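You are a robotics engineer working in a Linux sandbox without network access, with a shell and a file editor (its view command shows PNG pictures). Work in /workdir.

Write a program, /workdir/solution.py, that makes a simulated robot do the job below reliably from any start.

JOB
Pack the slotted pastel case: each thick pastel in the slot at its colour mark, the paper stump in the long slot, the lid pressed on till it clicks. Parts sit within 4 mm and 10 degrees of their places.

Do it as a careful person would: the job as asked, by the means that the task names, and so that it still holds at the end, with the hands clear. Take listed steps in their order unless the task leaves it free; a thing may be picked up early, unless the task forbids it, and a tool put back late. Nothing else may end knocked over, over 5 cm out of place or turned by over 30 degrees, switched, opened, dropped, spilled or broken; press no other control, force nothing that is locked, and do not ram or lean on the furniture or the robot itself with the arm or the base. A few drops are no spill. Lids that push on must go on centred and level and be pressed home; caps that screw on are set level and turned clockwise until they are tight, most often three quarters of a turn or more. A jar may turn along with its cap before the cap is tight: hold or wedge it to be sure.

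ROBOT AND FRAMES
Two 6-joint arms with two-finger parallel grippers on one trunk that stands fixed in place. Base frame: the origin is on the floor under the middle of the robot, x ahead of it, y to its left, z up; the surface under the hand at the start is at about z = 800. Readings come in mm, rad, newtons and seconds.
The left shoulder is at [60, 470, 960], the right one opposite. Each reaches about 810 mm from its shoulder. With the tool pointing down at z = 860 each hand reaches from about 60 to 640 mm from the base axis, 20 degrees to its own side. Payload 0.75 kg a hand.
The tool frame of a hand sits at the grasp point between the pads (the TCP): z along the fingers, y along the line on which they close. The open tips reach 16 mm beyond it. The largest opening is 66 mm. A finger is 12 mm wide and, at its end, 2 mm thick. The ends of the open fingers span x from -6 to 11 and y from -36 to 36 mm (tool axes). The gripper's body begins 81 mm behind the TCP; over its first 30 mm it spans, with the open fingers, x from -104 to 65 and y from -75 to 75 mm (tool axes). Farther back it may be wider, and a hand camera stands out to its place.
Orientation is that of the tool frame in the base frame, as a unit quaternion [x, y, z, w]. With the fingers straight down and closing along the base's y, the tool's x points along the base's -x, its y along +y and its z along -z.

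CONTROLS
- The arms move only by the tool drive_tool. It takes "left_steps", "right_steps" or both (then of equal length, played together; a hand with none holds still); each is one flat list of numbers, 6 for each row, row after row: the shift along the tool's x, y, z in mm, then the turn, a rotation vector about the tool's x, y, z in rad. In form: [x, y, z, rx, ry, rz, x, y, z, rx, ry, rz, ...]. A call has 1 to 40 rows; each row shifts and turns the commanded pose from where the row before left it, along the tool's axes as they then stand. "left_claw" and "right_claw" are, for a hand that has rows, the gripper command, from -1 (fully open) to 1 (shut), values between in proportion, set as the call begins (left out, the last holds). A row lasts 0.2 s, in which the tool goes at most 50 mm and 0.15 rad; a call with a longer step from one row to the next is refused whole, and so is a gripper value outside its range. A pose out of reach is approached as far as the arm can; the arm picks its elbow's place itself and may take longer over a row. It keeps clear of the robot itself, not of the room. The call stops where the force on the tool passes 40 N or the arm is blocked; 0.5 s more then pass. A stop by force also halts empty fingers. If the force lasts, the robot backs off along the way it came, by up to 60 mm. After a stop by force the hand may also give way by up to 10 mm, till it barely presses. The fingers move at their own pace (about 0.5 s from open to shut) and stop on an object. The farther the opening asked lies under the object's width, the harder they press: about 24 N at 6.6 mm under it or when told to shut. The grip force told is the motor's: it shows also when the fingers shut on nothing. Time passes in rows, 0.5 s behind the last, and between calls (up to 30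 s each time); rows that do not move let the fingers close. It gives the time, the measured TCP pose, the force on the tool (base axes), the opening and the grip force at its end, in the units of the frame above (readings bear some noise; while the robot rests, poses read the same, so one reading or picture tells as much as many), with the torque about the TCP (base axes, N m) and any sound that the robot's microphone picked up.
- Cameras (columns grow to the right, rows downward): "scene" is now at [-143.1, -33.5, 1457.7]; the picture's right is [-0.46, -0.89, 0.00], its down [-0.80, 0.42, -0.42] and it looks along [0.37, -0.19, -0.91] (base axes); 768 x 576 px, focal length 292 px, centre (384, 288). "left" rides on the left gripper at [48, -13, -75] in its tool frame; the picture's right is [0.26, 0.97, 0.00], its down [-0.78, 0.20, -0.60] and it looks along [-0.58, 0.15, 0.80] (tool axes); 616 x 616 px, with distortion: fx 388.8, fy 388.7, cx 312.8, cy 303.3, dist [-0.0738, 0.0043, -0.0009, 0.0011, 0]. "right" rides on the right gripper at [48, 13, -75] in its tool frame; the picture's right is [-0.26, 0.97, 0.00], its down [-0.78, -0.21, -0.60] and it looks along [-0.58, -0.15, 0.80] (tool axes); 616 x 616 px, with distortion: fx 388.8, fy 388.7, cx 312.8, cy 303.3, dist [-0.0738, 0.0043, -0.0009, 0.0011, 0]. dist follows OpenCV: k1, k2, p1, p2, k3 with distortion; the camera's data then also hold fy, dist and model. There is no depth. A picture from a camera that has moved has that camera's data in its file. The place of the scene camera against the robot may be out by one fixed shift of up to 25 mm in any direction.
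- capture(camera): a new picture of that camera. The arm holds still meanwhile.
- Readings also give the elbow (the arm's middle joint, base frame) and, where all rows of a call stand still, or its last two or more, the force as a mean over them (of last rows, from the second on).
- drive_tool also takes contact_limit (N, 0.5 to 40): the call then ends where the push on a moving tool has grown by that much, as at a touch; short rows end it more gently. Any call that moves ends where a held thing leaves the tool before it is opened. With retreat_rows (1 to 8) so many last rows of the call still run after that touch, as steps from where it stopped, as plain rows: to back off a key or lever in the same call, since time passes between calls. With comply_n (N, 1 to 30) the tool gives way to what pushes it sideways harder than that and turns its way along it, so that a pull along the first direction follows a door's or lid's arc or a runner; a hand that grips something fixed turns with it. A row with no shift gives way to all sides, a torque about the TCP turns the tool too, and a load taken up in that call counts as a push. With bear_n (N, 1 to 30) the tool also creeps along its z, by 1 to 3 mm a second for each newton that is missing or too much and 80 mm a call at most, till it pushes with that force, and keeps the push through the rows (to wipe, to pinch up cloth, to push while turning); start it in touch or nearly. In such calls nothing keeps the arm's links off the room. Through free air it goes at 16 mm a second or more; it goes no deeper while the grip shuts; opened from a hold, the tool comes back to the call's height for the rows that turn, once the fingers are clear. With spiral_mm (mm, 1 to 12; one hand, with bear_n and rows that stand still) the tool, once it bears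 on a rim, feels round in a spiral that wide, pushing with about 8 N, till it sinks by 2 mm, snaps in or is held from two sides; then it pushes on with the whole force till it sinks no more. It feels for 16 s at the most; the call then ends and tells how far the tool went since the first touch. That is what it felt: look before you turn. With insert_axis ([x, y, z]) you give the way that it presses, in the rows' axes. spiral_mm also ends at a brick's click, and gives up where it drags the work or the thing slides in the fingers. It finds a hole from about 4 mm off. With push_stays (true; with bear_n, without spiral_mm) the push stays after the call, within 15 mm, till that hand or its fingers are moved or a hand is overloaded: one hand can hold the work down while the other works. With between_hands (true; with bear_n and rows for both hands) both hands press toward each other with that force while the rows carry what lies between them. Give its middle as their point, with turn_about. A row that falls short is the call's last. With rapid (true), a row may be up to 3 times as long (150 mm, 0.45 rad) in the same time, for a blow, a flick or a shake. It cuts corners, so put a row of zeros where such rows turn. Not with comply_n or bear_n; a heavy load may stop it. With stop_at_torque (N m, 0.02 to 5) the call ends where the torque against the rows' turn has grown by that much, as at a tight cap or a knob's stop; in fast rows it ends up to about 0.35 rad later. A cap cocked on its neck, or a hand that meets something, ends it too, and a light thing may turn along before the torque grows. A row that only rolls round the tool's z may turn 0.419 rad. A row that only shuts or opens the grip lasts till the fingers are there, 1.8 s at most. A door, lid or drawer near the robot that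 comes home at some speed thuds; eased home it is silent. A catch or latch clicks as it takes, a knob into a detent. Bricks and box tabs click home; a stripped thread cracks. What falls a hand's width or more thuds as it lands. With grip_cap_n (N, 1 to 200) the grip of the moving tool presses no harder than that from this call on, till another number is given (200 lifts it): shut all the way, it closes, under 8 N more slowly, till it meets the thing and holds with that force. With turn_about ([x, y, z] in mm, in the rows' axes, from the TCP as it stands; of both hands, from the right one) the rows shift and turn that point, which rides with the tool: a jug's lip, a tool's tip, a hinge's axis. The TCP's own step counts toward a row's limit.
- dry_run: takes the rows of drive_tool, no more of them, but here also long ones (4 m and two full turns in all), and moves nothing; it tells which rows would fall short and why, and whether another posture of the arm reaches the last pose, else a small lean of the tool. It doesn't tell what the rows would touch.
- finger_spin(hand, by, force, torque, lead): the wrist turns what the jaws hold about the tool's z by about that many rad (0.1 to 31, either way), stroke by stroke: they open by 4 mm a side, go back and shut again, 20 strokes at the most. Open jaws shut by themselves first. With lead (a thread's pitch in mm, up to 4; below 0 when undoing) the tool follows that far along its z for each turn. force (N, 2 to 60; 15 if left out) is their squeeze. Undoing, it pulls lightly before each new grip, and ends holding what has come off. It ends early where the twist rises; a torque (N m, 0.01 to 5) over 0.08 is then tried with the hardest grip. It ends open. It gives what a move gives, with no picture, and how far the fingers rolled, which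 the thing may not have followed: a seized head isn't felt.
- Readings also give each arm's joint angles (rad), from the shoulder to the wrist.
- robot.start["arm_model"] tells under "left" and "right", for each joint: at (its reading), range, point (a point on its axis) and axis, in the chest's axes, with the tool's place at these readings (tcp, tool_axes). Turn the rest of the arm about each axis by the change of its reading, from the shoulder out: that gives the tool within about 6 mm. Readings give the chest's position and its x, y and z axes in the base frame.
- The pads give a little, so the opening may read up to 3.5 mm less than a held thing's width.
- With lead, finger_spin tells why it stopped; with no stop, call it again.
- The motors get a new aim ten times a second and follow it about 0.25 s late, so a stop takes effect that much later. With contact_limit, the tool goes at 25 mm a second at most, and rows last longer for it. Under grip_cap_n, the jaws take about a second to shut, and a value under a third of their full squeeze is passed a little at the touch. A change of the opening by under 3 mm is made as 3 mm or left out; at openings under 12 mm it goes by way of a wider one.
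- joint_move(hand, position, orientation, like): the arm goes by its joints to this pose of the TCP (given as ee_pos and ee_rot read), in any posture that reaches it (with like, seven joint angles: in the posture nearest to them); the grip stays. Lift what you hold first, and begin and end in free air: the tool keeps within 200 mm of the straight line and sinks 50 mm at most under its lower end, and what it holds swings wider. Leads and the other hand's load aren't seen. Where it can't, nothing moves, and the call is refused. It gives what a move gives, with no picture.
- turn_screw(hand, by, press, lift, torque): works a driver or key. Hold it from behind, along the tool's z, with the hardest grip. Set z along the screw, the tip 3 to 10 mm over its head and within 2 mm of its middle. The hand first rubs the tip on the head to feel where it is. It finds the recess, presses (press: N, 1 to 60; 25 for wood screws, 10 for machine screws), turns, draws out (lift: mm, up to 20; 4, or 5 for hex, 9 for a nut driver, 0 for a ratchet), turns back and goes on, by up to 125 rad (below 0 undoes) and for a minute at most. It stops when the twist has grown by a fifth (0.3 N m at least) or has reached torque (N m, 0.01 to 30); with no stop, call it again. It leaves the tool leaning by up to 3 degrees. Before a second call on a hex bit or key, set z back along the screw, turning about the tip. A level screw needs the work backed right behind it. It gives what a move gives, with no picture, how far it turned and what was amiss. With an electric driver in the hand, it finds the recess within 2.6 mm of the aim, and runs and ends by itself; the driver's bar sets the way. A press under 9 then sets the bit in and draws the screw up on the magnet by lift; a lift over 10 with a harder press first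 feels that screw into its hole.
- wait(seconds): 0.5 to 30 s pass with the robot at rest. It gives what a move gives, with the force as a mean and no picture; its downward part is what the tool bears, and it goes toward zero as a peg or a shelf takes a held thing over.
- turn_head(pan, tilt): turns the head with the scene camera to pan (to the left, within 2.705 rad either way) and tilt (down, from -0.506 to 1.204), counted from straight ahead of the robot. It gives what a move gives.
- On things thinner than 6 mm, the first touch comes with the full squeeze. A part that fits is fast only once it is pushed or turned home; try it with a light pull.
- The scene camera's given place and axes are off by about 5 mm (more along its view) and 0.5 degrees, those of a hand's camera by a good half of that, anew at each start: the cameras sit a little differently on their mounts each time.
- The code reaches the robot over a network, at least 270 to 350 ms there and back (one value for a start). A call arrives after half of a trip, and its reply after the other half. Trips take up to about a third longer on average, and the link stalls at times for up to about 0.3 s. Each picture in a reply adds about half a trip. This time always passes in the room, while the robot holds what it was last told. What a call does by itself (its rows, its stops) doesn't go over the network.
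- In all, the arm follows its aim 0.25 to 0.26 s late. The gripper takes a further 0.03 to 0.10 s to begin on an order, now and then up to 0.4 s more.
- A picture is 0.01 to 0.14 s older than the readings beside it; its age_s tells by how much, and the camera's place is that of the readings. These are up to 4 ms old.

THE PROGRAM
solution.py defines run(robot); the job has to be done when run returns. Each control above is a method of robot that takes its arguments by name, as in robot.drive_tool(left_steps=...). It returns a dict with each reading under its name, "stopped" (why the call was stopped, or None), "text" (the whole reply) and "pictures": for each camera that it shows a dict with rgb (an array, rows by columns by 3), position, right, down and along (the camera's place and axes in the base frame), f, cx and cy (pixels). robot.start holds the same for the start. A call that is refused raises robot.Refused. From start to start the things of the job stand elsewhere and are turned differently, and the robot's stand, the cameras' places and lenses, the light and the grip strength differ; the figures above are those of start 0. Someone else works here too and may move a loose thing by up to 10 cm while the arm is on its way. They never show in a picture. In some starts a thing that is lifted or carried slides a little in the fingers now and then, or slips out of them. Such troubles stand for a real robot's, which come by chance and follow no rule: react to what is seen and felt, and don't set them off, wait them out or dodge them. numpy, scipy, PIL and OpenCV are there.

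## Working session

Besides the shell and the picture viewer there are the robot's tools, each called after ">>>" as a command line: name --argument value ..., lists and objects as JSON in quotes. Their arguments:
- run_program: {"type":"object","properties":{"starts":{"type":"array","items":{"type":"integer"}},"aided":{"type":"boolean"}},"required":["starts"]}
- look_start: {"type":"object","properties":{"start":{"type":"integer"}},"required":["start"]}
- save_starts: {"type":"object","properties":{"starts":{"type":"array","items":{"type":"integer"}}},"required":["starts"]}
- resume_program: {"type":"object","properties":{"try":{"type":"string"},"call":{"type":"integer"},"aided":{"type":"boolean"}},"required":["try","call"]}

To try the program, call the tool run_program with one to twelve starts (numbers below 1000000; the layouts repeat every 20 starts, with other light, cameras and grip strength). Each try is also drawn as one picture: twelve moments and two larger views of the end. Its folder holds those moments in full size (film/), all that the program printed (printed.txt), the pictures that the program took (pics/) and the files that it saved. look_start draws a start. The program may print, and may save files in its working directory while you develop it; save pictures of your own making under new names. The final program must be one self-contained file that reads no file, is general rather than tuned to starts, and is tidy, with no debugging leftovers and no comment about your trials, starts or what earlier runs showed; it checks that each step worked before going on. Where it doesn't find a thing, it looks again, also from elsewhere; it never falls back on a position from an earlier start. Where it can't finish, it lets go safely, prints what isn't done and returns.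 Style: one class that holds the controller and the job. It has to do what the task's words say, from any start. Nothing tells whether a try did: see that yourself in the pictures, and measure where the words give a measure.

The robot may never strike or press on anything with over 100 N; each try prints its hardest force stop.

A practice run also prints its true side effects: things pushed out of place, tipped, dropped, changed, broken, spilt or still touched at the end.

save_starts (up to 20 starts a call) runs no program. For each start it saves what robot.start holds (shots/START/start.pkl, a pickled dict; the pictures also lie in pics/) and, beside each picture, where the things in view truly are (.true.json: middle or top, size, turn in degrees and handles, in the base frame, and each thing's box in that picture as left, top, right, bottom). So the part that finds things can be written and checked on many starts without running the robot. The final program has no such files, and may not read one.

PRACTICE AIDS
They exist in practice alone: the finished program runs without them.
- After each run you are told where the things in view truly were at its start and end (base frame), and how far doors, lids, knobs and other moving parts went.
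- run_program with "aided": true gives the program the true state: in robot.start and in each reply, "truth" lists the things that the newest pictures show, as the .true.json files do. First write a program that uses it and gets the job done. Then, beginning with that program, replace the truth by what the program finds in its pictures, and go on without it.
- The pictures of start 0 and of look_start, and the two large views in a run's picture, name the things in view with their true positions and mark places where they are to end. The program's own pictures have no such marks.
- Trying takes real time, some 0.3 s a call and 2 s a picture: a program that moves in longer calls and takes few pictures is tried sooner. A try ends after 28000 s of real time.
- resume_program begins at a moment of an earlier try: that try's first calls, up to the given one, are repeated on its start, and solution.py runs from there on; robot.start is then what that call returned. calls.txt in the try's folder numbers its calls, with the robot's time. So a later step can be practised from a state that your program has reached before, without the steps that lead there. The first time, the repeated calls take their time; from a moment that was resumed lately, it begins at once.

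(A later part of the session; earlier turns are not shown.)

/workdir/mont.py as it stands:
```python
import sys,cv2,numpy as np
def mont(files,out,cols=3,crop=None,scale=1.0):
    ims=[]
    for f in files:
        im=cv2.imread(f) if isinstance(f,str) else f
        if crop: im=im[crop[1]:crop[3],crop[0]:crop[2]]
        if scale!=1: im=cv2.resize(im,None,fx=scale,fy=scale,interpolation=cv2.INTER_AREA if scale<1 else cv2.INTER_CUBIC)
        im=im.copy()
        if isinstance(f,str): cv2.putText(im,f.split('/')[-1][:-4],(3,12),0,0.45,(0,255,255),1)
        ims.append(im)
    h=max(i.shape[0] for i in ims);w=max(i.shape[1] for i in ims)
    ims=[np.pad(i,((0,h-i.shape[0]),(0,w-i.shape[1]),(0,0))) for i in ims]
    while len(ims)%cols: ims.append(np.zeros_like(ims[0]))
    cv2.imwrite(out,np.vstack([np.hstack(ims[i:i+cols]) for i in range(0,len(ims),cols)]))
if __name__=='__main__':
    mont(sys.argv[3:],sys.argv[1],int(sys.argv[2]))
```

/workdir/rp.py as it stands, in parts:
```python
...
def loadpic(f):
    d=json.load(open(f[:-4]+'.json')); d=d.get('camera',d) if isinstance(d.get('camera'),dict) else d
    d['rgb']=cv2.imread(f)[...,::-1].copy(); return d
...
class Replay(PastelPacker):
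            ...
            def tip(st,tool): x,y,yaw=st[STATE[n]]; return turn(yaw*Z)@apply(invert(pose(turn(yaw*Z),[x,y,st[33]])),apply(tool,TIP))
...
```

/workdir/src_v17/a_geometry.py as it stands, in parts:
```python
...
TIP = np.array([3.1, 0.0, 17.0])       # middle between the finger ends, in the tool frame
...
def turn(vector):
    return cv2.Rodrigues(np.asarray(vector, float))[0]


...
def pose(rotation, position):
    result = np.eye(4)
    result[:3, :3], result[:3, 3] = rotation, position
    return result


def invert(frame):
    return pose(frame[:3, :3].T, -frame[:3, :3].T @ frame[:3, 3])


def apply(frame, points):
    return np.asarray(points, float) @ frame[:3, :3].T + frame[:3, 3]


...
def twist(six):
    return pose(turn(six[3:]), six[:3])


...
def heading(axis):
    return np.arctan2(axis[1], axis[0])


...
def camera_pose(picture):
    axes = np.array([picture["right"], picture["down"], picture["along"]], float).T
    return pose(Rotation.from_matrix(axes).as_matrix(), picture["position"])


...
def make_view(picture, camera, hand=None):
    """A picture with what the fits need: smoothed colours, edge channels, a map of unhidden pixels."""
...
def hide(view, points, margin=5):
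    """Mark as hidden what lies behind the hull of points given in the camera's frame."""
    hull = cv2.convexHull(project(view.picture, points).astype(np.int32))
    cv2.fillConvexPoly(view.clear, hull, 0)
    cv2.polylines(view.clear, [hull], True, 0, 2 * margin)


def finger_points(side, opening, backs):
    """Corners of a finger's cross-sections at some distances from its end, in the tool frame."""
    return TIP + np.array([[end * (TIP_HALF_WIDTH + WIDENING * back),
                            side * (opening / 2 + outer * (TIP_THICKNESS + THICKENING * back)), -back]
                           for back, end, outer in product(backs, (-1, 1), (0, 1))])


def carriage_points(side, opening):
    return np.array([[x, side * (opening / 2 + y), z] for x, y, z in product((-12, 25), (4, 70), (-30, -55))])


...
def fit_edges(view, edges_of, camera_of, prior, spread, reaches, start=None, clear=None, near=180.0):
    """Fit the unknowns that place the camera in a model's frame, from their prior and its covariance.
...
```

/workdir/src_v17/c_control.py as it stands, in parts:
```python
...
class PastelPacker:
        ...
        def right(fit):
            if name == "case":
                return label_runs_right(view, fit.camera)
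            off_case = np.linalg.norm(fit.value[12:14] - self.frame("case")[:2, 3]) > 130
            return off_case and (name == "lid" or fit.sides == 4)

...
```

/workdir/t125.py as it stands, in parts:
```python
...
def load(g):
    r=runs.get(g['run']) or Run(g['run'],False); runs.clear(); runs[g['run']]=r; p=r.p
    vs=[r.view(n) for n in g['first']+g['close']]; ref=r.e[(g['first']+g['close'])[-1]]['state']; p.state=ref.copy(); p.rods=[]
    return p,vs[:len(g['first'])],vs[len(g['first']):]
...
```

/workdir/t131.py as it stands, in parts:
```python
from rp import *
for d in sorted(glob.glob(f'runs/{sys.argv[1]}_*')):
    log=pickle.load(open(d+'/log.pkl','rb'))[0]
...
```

View /workdir/pics/m.png

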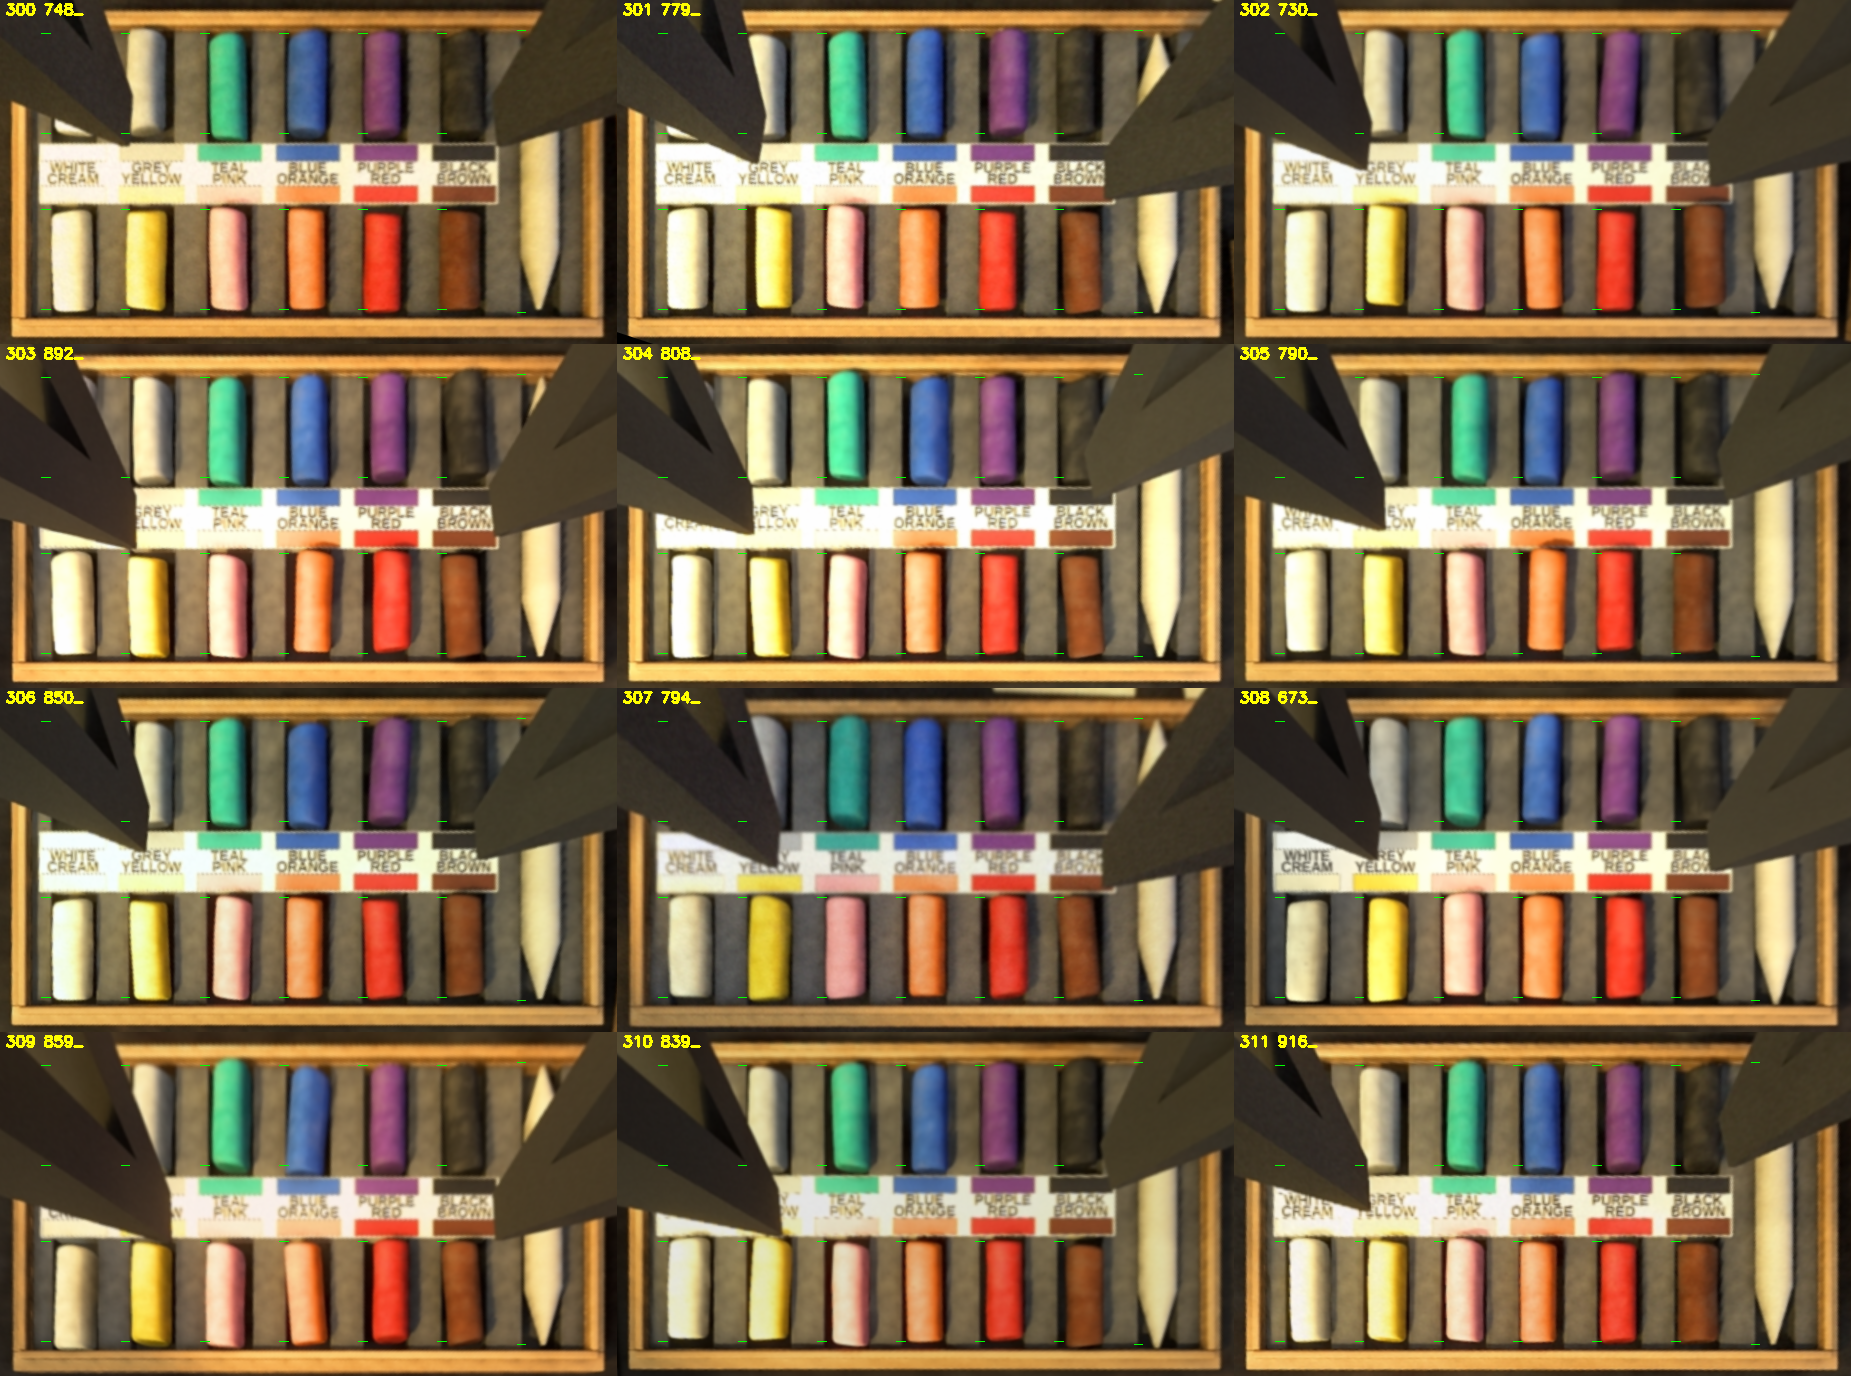

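```bash
cd /workdir && ls runs/022_start305 && ls runs/022_start305/pics | tail -32 | tr '\n' ' ' && cat runs/022_start305/printed.txt && tail -5 runs/022_start305/calls.txt | cut -c1-250 && cat t107.py mm.py
```

```text
calls.txt
film
film.png
pics
printed.txt
solution.py
792_right.json 792_right.png 794_right.json 794_right.png 796_right.json 796_right.png 798_right.json 798_right.png 801_right.json 801_right.png 803_right.json 803_right.png 805_right.json 805_right.png 807_right.json 807_right.png 809_right.json 809_right.png 811_right.json 811_right.png 813_right.json 813_right.png 815_right.json 815_right.png 823_right.json 823_right.png 825_right.json 825_right.png 829_left.json 829_left.png 831_right.json 831_right.png Setback: the right arm was stopped: stopped in row 6 (right hand): the held thing left the tool; the commanded pose is now the measured one.
Setback: the lid is not where it was.
The case is packed and shut.
781 1403.8 s drive_tool
782 1405.2 s drive_tool
783 1407.2 s drive_tool
784 1411.3 s drive_tool
785 1415.9 s drive_tool
from rp import *
import sys,glob
d=sys.argv[1]; a,b=int(sys.argv[2]),int(sys.argv[3])
fs=sorted(glob.glob(d+'/pics/*.png'),key=lambda f:int(os.path.basename(f).split('_')[0]))
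out=[]
for f in fs:
    n=int(os.path.basename(f).split('_')[0])
    if a<=n<=b:
        j=json.load(open(f[:-4]+'.json')); j=j.get('camera',j) if isinstance(j.get('camera'),dict) else j
        p=np.array(j['position']); out.append(f"{n}{os.path.basename(f).split('_')[1][0]}({p[0]:.0f},{p[1]:.0f},{p[2]-800:.0f})")
print(' '.join(out))
import sys,glob,os
from mont import mont
d='runs/'+sys.argv[1] if os.path.isdir('runs/'+sys.argv[1]) else sorted(glob.glob(f'runs/*start{sys.argv[1]}'))[-1]
fs=[glob.glob(f'{d}/pics/{int(n):03d}_*.png')[0] for n in sys.argv[4:]]
mont(fs,'pics/m.png',int(sys.argv[2]),scale=float(sys.argv[3]))
```

```bash
cd /workdir && python t107.py runs/022_start305 700 840; echo; python t107.py runs/022_start306 760 900; echo; python t107.py runs/022_start310 750 890; echo; python t107.py runs/022_start300 720 790
```

```text
712r(350,-215,134) 725r(307,-167,250) 727r(285,-281,187) 729r(291,-213,188) 731r(300,-143,187) 733r(306,-74,188) 735r(392,-98,189) 738r(381,-185,184) 740r(370,-275,188) 742r(334,-491,253) 744r(337,-238,242) 746r(365,-562,221) 748r(366,-562,146) 750r(366,-562,138) 760r(327,-485,309) 762r(308,-166,249) 765r(282,-294,187) 767r(288,-226,185) 769r(296,-156,185) 771r(303,-87,185) 773r(389,-109,186) 775r(378,-197,184) 777r(370,-287,189) 779r(333,-493,254) 781r(337,-237,241) 783r(364,-563,224) 785r(365,-565,149) 790r(306,-165,251) 792r(292,-271,188) 794r(300,-205,186) 796r(307,-134,186) 798r(313,-64,185) 801r(398,-89,188) 803r(390,-178,184) 805r(380,-267,189) 807r(333,-493,253) 809r(337,-239,240) 811r(314,-538,226) 813r(314,-541,148) 815r(314,-539,139) 823r(314,-539,151) 825r(337,-239,151) 829l(198,-11,209) 831r(336,-239,142)

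772r(358,-220,131) 788r(307,-133,244) 790r(306,-256,181) 792r(302,-181,179) 794r(304,-114,180) 796r(300,-42,180) 798r(383,-55,178) 800r(389,-146,176) 802r(389,-236,180) 805r(335,-437,244) 807r(351,-207,245) 809r(370,-507,224) 811r(371,-505,148) 816r(309,-134,243) 818r(303,-263,180) 820r(299,-194,179) 822r(299,-123,179) 824r(295,-55,178) 826r(376,-74,177) 828r(386,-154,176) 830r(389,-247,179) 832r(275,-152,131) 850r(311,-134,244) 852r(306,-254,179) 854r(302,-183,179) 856r(299,-113,179) 858r(297,-42,181) 860r(384,-56,181) 862r(386,-146,178) 864r(389,-238,177) 866r(332,-437,244) 868r(350,-204,242) 870r(294,-503,226) 872r(292,-501,146) 874r(295,-501,140) 886r(294,-502,156) 888r(350,-202,152) 890l(203,16,205) 892r(351,-203,141)

751r(300,-118,137) 765r(292,-154,137) 780r(330,-85,253) 782r(310,-195,189) 784r(316,-128,187) 786r(325,-59,189) 788r(331,3,188) 790r(397,-43,176) 792r(407,-105,188) 794r(395,-193,185) 796r(373,-165,139) 812r(331,-86,256) 814r(308,-197,188) 816r(316,-129,188) 818r(326,-60,188) 820r(332,3,188) 822r(398,-42,178) 824r(405,-105,188) 826r(393,-194,186) 828r(348,-440,250) 830r(360,-154,243) 832r(387,-511,222) 834r(385,-510,148) 839r(329,-84,251) 841r(305,-206,188) 843r(311,-139,188) 845r(322,-71,188) 848r(323,-16,184) 850r(396,-52,180) 852r(401,-118,184) 854r(392,-205,185) 856r(348,-438,250) 858r(359,-152,243) 860r(386,-511,223) 862r(386,-509,147) 864r(387,-511,138) 874r(384,-511,149) 876r(359,-154,153) 879l(240,72,192) 881r(360,-154,144)

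735r(381,-232,131) 748r(339,-180,258) 750r(326,-298,193) 752r(330,-230,195) 754r(328,-159,192) 756r(328,-89,192) 758r(416,-105,193) 760r(414,-196,188) 762r(411,-286,191) 765r(302,-475,254) 767r(373,-255,242) 769r(339,-550,223) 771r(339,-551,148) 773r(339,-551,138) 784r(339,-552,152) 786r(370,-258,154) 789l(234,-31,209)
```

```bash
cd /workdir && python - <<'EOF'
from mont import mont
import glob
fs=[]
for d,ns in (('305',(748,750,760,783,785,811,813)),('306',(805,809,811,870,872)),('310',(832,834,860,862))):
    fs+=[glob.glob(f'runs/022_start{d}/pics/{n}_*.png')[0] for n in ns]
mont(fs,'pics/m.png',4,scale=.7)
EOF
```

```text
(no output)
```

View /workdir/pics/m.png

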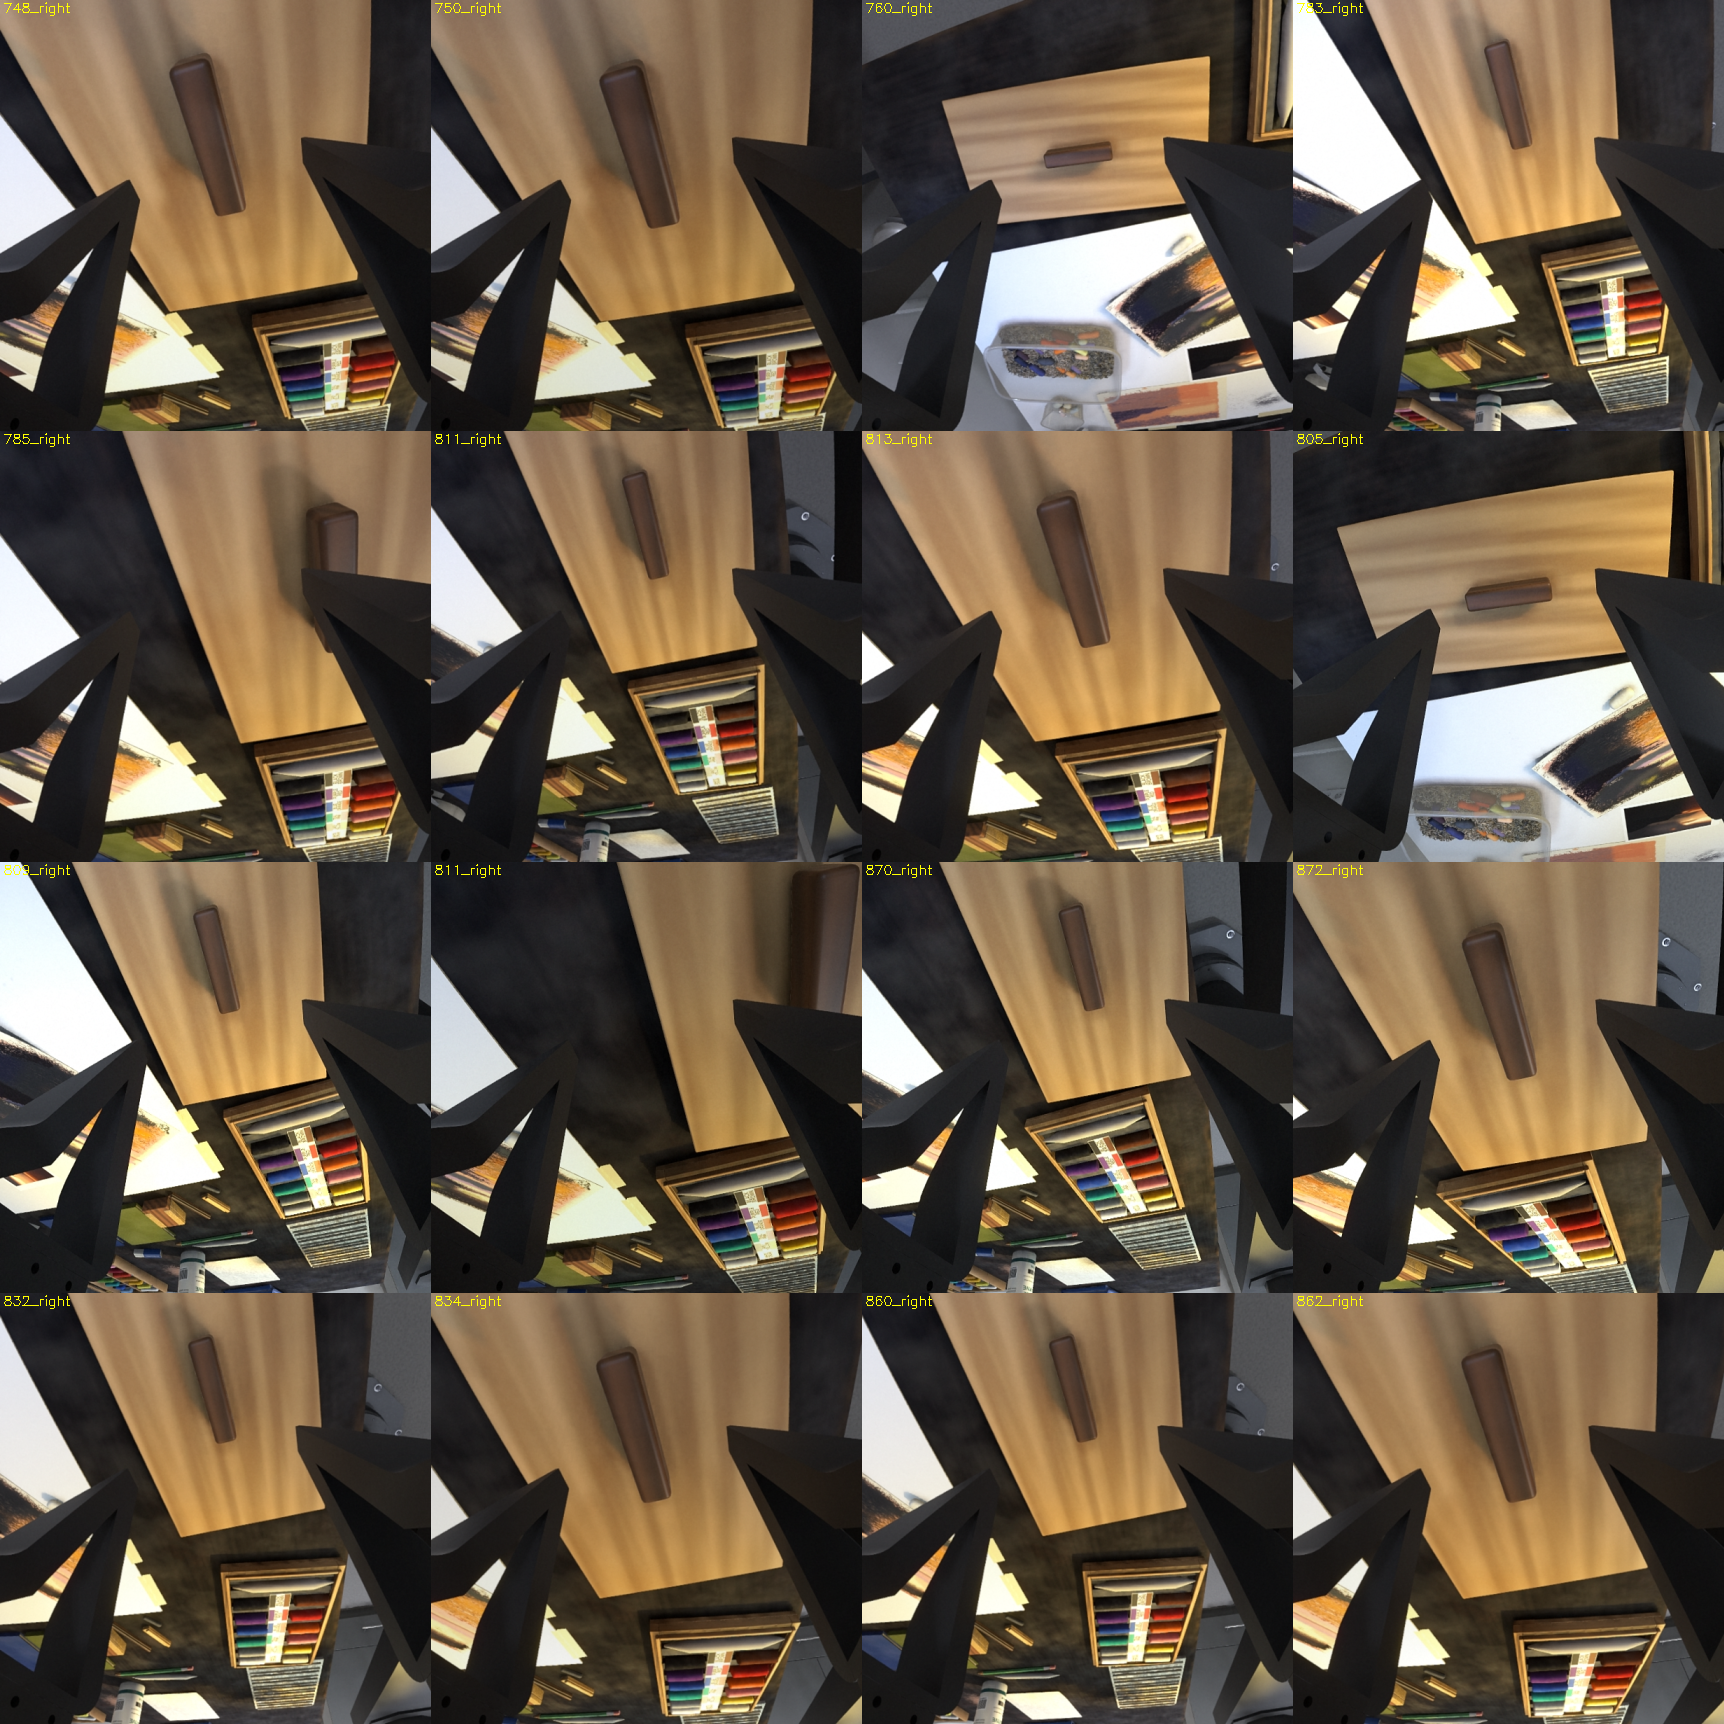

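```bash
cd /workdir && cat > t132.py <<'EOF'
"""free-pose fits of the lid in the close looks before it is taken"""
from rp import *
from multiprocessing import Pool
cv2.setNumThreads(1)
def num(f): return int(os.path.basename(f).split('_')[0])
def job(d):
    st=json.load(open(d+'/pics/000_right.json')) if os.path.exists(d+'/pics/000_right.json') else None
    out=[]
    for f in sorted(glob.glob(d+'/pics/*right.png'),key=num)[-50:]:
        j=json.load(open(f[:-4]+'.json')); j=j.get('camera',j) if isinstance(j.get('camera'),dict) else j
        if not (j['position'][1]<-330 and j['position'][2]<960 and j['down'][1]<-.5): continue
        pic=loadpic(f); c=camera_pose(pic); v=make_view(pic,c)
        mount=pose(np.array([[-.26,.97,0],[-.78,-.21,-.6],[-.58,-.15,.8]]).T,[48,13,-75]); mount[:3,:3]=Rotation.from_matrix(mount[:3,:3]).as_matrix()
        for side in(-1,1):
            hide(v,apply(invert(mount),finger_points(side,66,(0,20,40,60))),12); hide(v,apply(invert(mount),carriage_points(side,66)))
        tool=c@invert(mount); tip=apply(tool,TIP); p=tip+tool[:3,2]*(825-tip[2])/tool[2,2]; yaw=heading(-tool[:3,0])
        best=None
        for dx,dy in product((-12,0,12),repeat=2):
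            F=pose(turn(yaw*Z),[p[0]+dx,p[1]+dy,800])
            fit=fit_edges(v,lid_edges,lambda a:invert(F@twist(a))@c,np.zeros(6),np.diag(np.square((12,12,12,.06,.06,.08))),(30,20,12,8,5,3))
            if best is None or fit.count>best.count: best=fit
        out.append(f"{num(f)}:{best.count}/{best.shown} s{best.share:.2f}")
    return d[-3:]+' '+'  '.join(out)
with Pool(2) as P: print('\n'.join(P.map(job,sorted(glob.glob('runs/022_*')),1)))
EOF
OMP_NUM_THREADS=1 timeout 500 python t132.py
```

```text
300 
301 
302 
303 
304 
305 
306 
307 
308 
309 
310 
311 
```

```bash
cd /workdir && cat > t133.py <<'EOF'
"""the pale end of the case, from the last look that shows white, grey and cream"""
from rp import *
from multiprocessing import Pool
cv2.setNumThreads(1)
def num(f): return int(os.path.basename(f).split('_')[0])
def job(d):
    fs=sorted(glob.glob(d+'/pics/*right.png'),key=num)
    def cam(f):
        j=json.load(open(f[:-4]+'.json')); return j.get('camera',j) if isinstance(j.get('camera'),dict) else j
    k=max(i for i,f in enumerate(fs) if cam(f)['position'][1]<-300 and cam(f)['position'][2]>1020 and abs(cam(f)['down'][1])<.5)
    rows=[f for f in fs[:k] if 955<cam(f)['position'][2]<1005][-7:]
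    return [rows[4]]
with Pool(2) as P: L=P.map(job,sorted(glob.glob(f'runs/{sys.argv[1]}_*')),1)
ims=[]
for (f,) in L:
    im=cv2.imread(f)[60:440,90:550].copy(); cv2.putText(im,f.split('/')[1][-3:]+' '+str(num(f)),(5,16),0,.6,(0,255,255),2); ims.append(im)
ims+=[0*ims[0]]*(-len(ims)%4)
cv2.imwrite('pics/m.png',np.vstack([np.hstack(ims[i:i+4]) for i in range(0,len(ims),4)]))
EOF
timeout 200 python t133.py 022
```

```text
(no output)
```

View /workdir/pics/m.png

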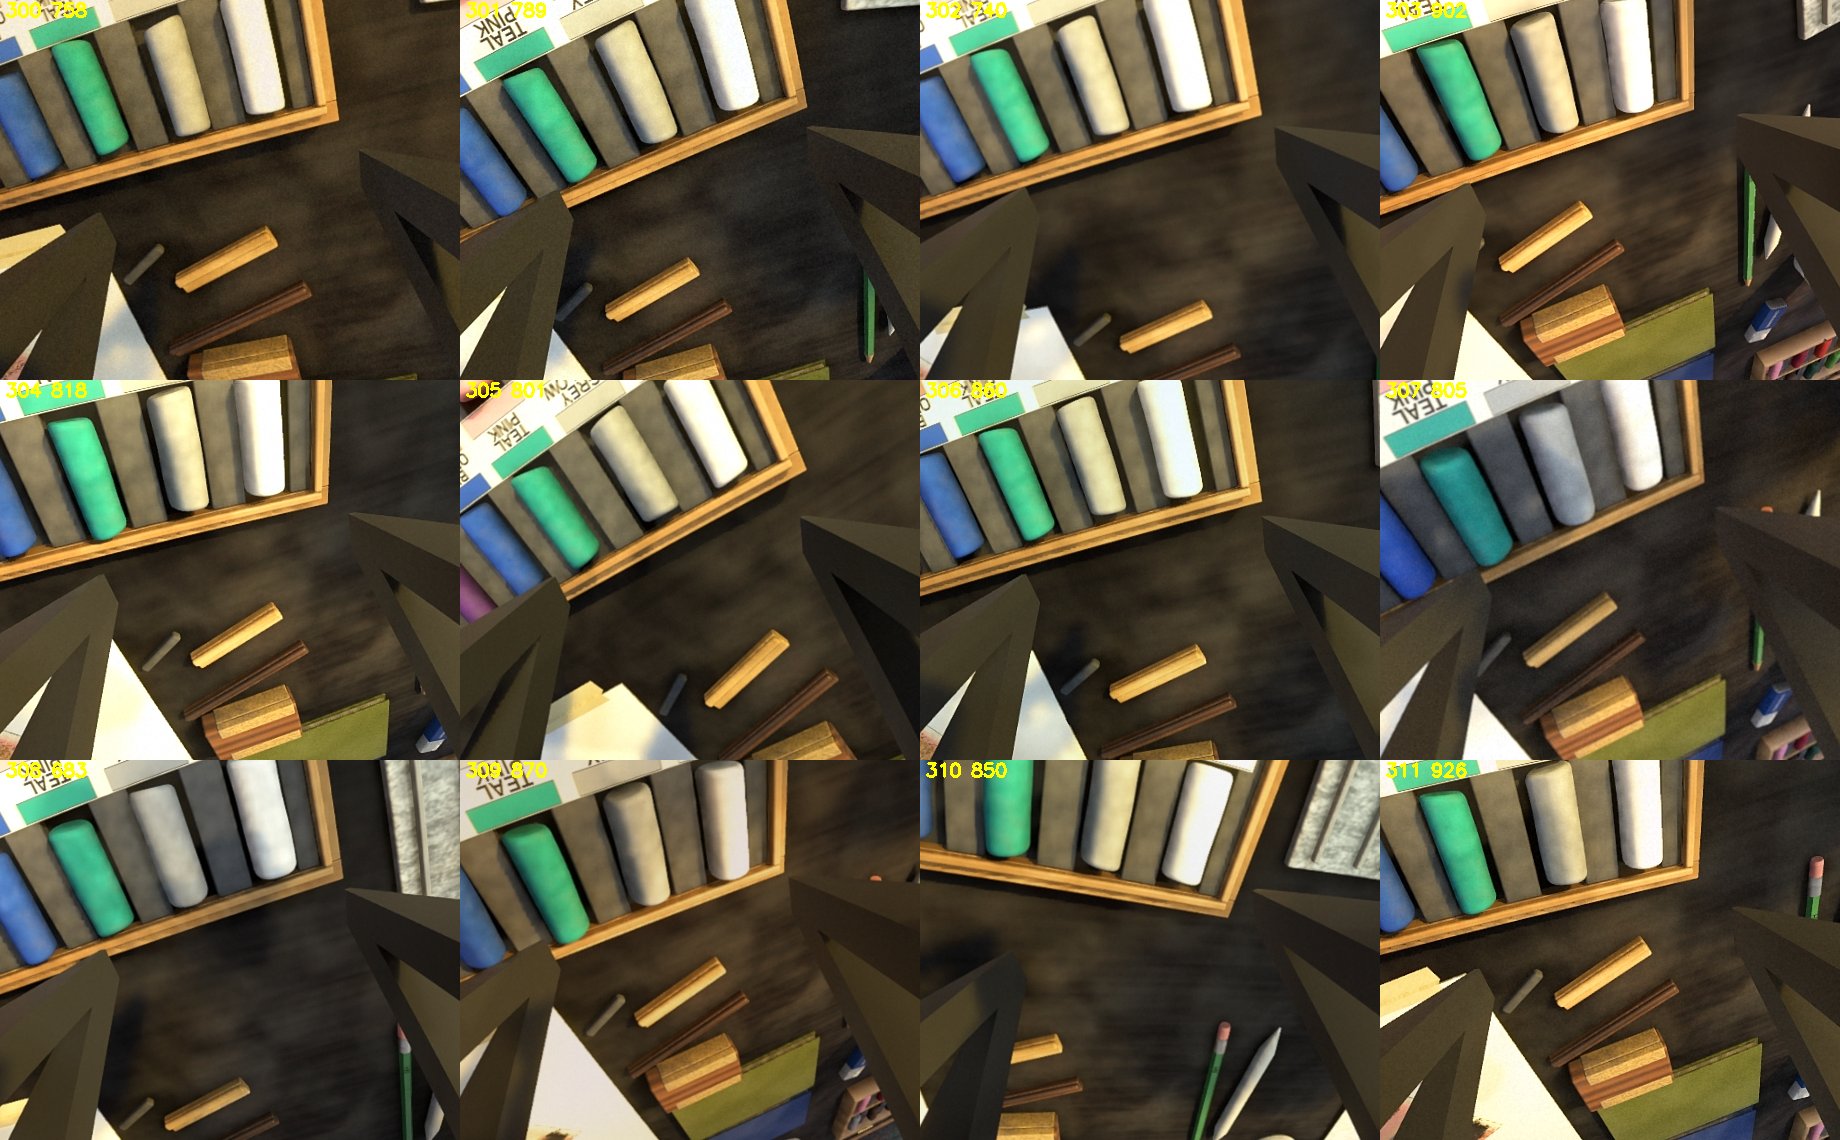

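```bash
cd /workdir && sed -i "s/j\['down'\]\[1\]<-.5/abs(j['down'][1])>.5/" t132.py && OMP_NUM_THREADS=1 timeout 500 python t132.py
```

```text
300 771:114/114 s1.00  773:109/109 s1.00  784:32/105 s0.00
301 802:116/116 s1.00  804:111/111 s1.00  814:49/104 s0.00
302 753:114/117 s1.00  755:109/112 s1.00  762:59/98 s0.44
303 915:110/113 s1.00  917:107/110 s1.00  923:24/93 s0.00
304 830:114/117 s1.00  832:114/114 s1.00  839:72/103 s0.43
305 748:105/113 s1.00  750:107/113 s1.00  785:23/115 s0.00  813:104/116 s1.00  815:101/112 s1.00  823:48/108 s0.00
306 811:45/127 s0.00  872:114/116 s1.00  874:113/116 s1.00  886:61/105 s0.46
307 817:98/113 s1.00  819:96/116 s0.36  825:54/103 s0.37
308 696:116/119 s1.00  698:112/115 s1.00  705:64/105 s0.39
309 882:104/115 s1.00  884:109/112 s1.00  895:63/102 s0.36
310 834:113/116 s1.00  862:114/117 s1.00  864:111/114 s1.00  874:34/109 s0.00
311 938:116/116 s1.00  940:109/111 s1.00  951:52/100 s0.37
```

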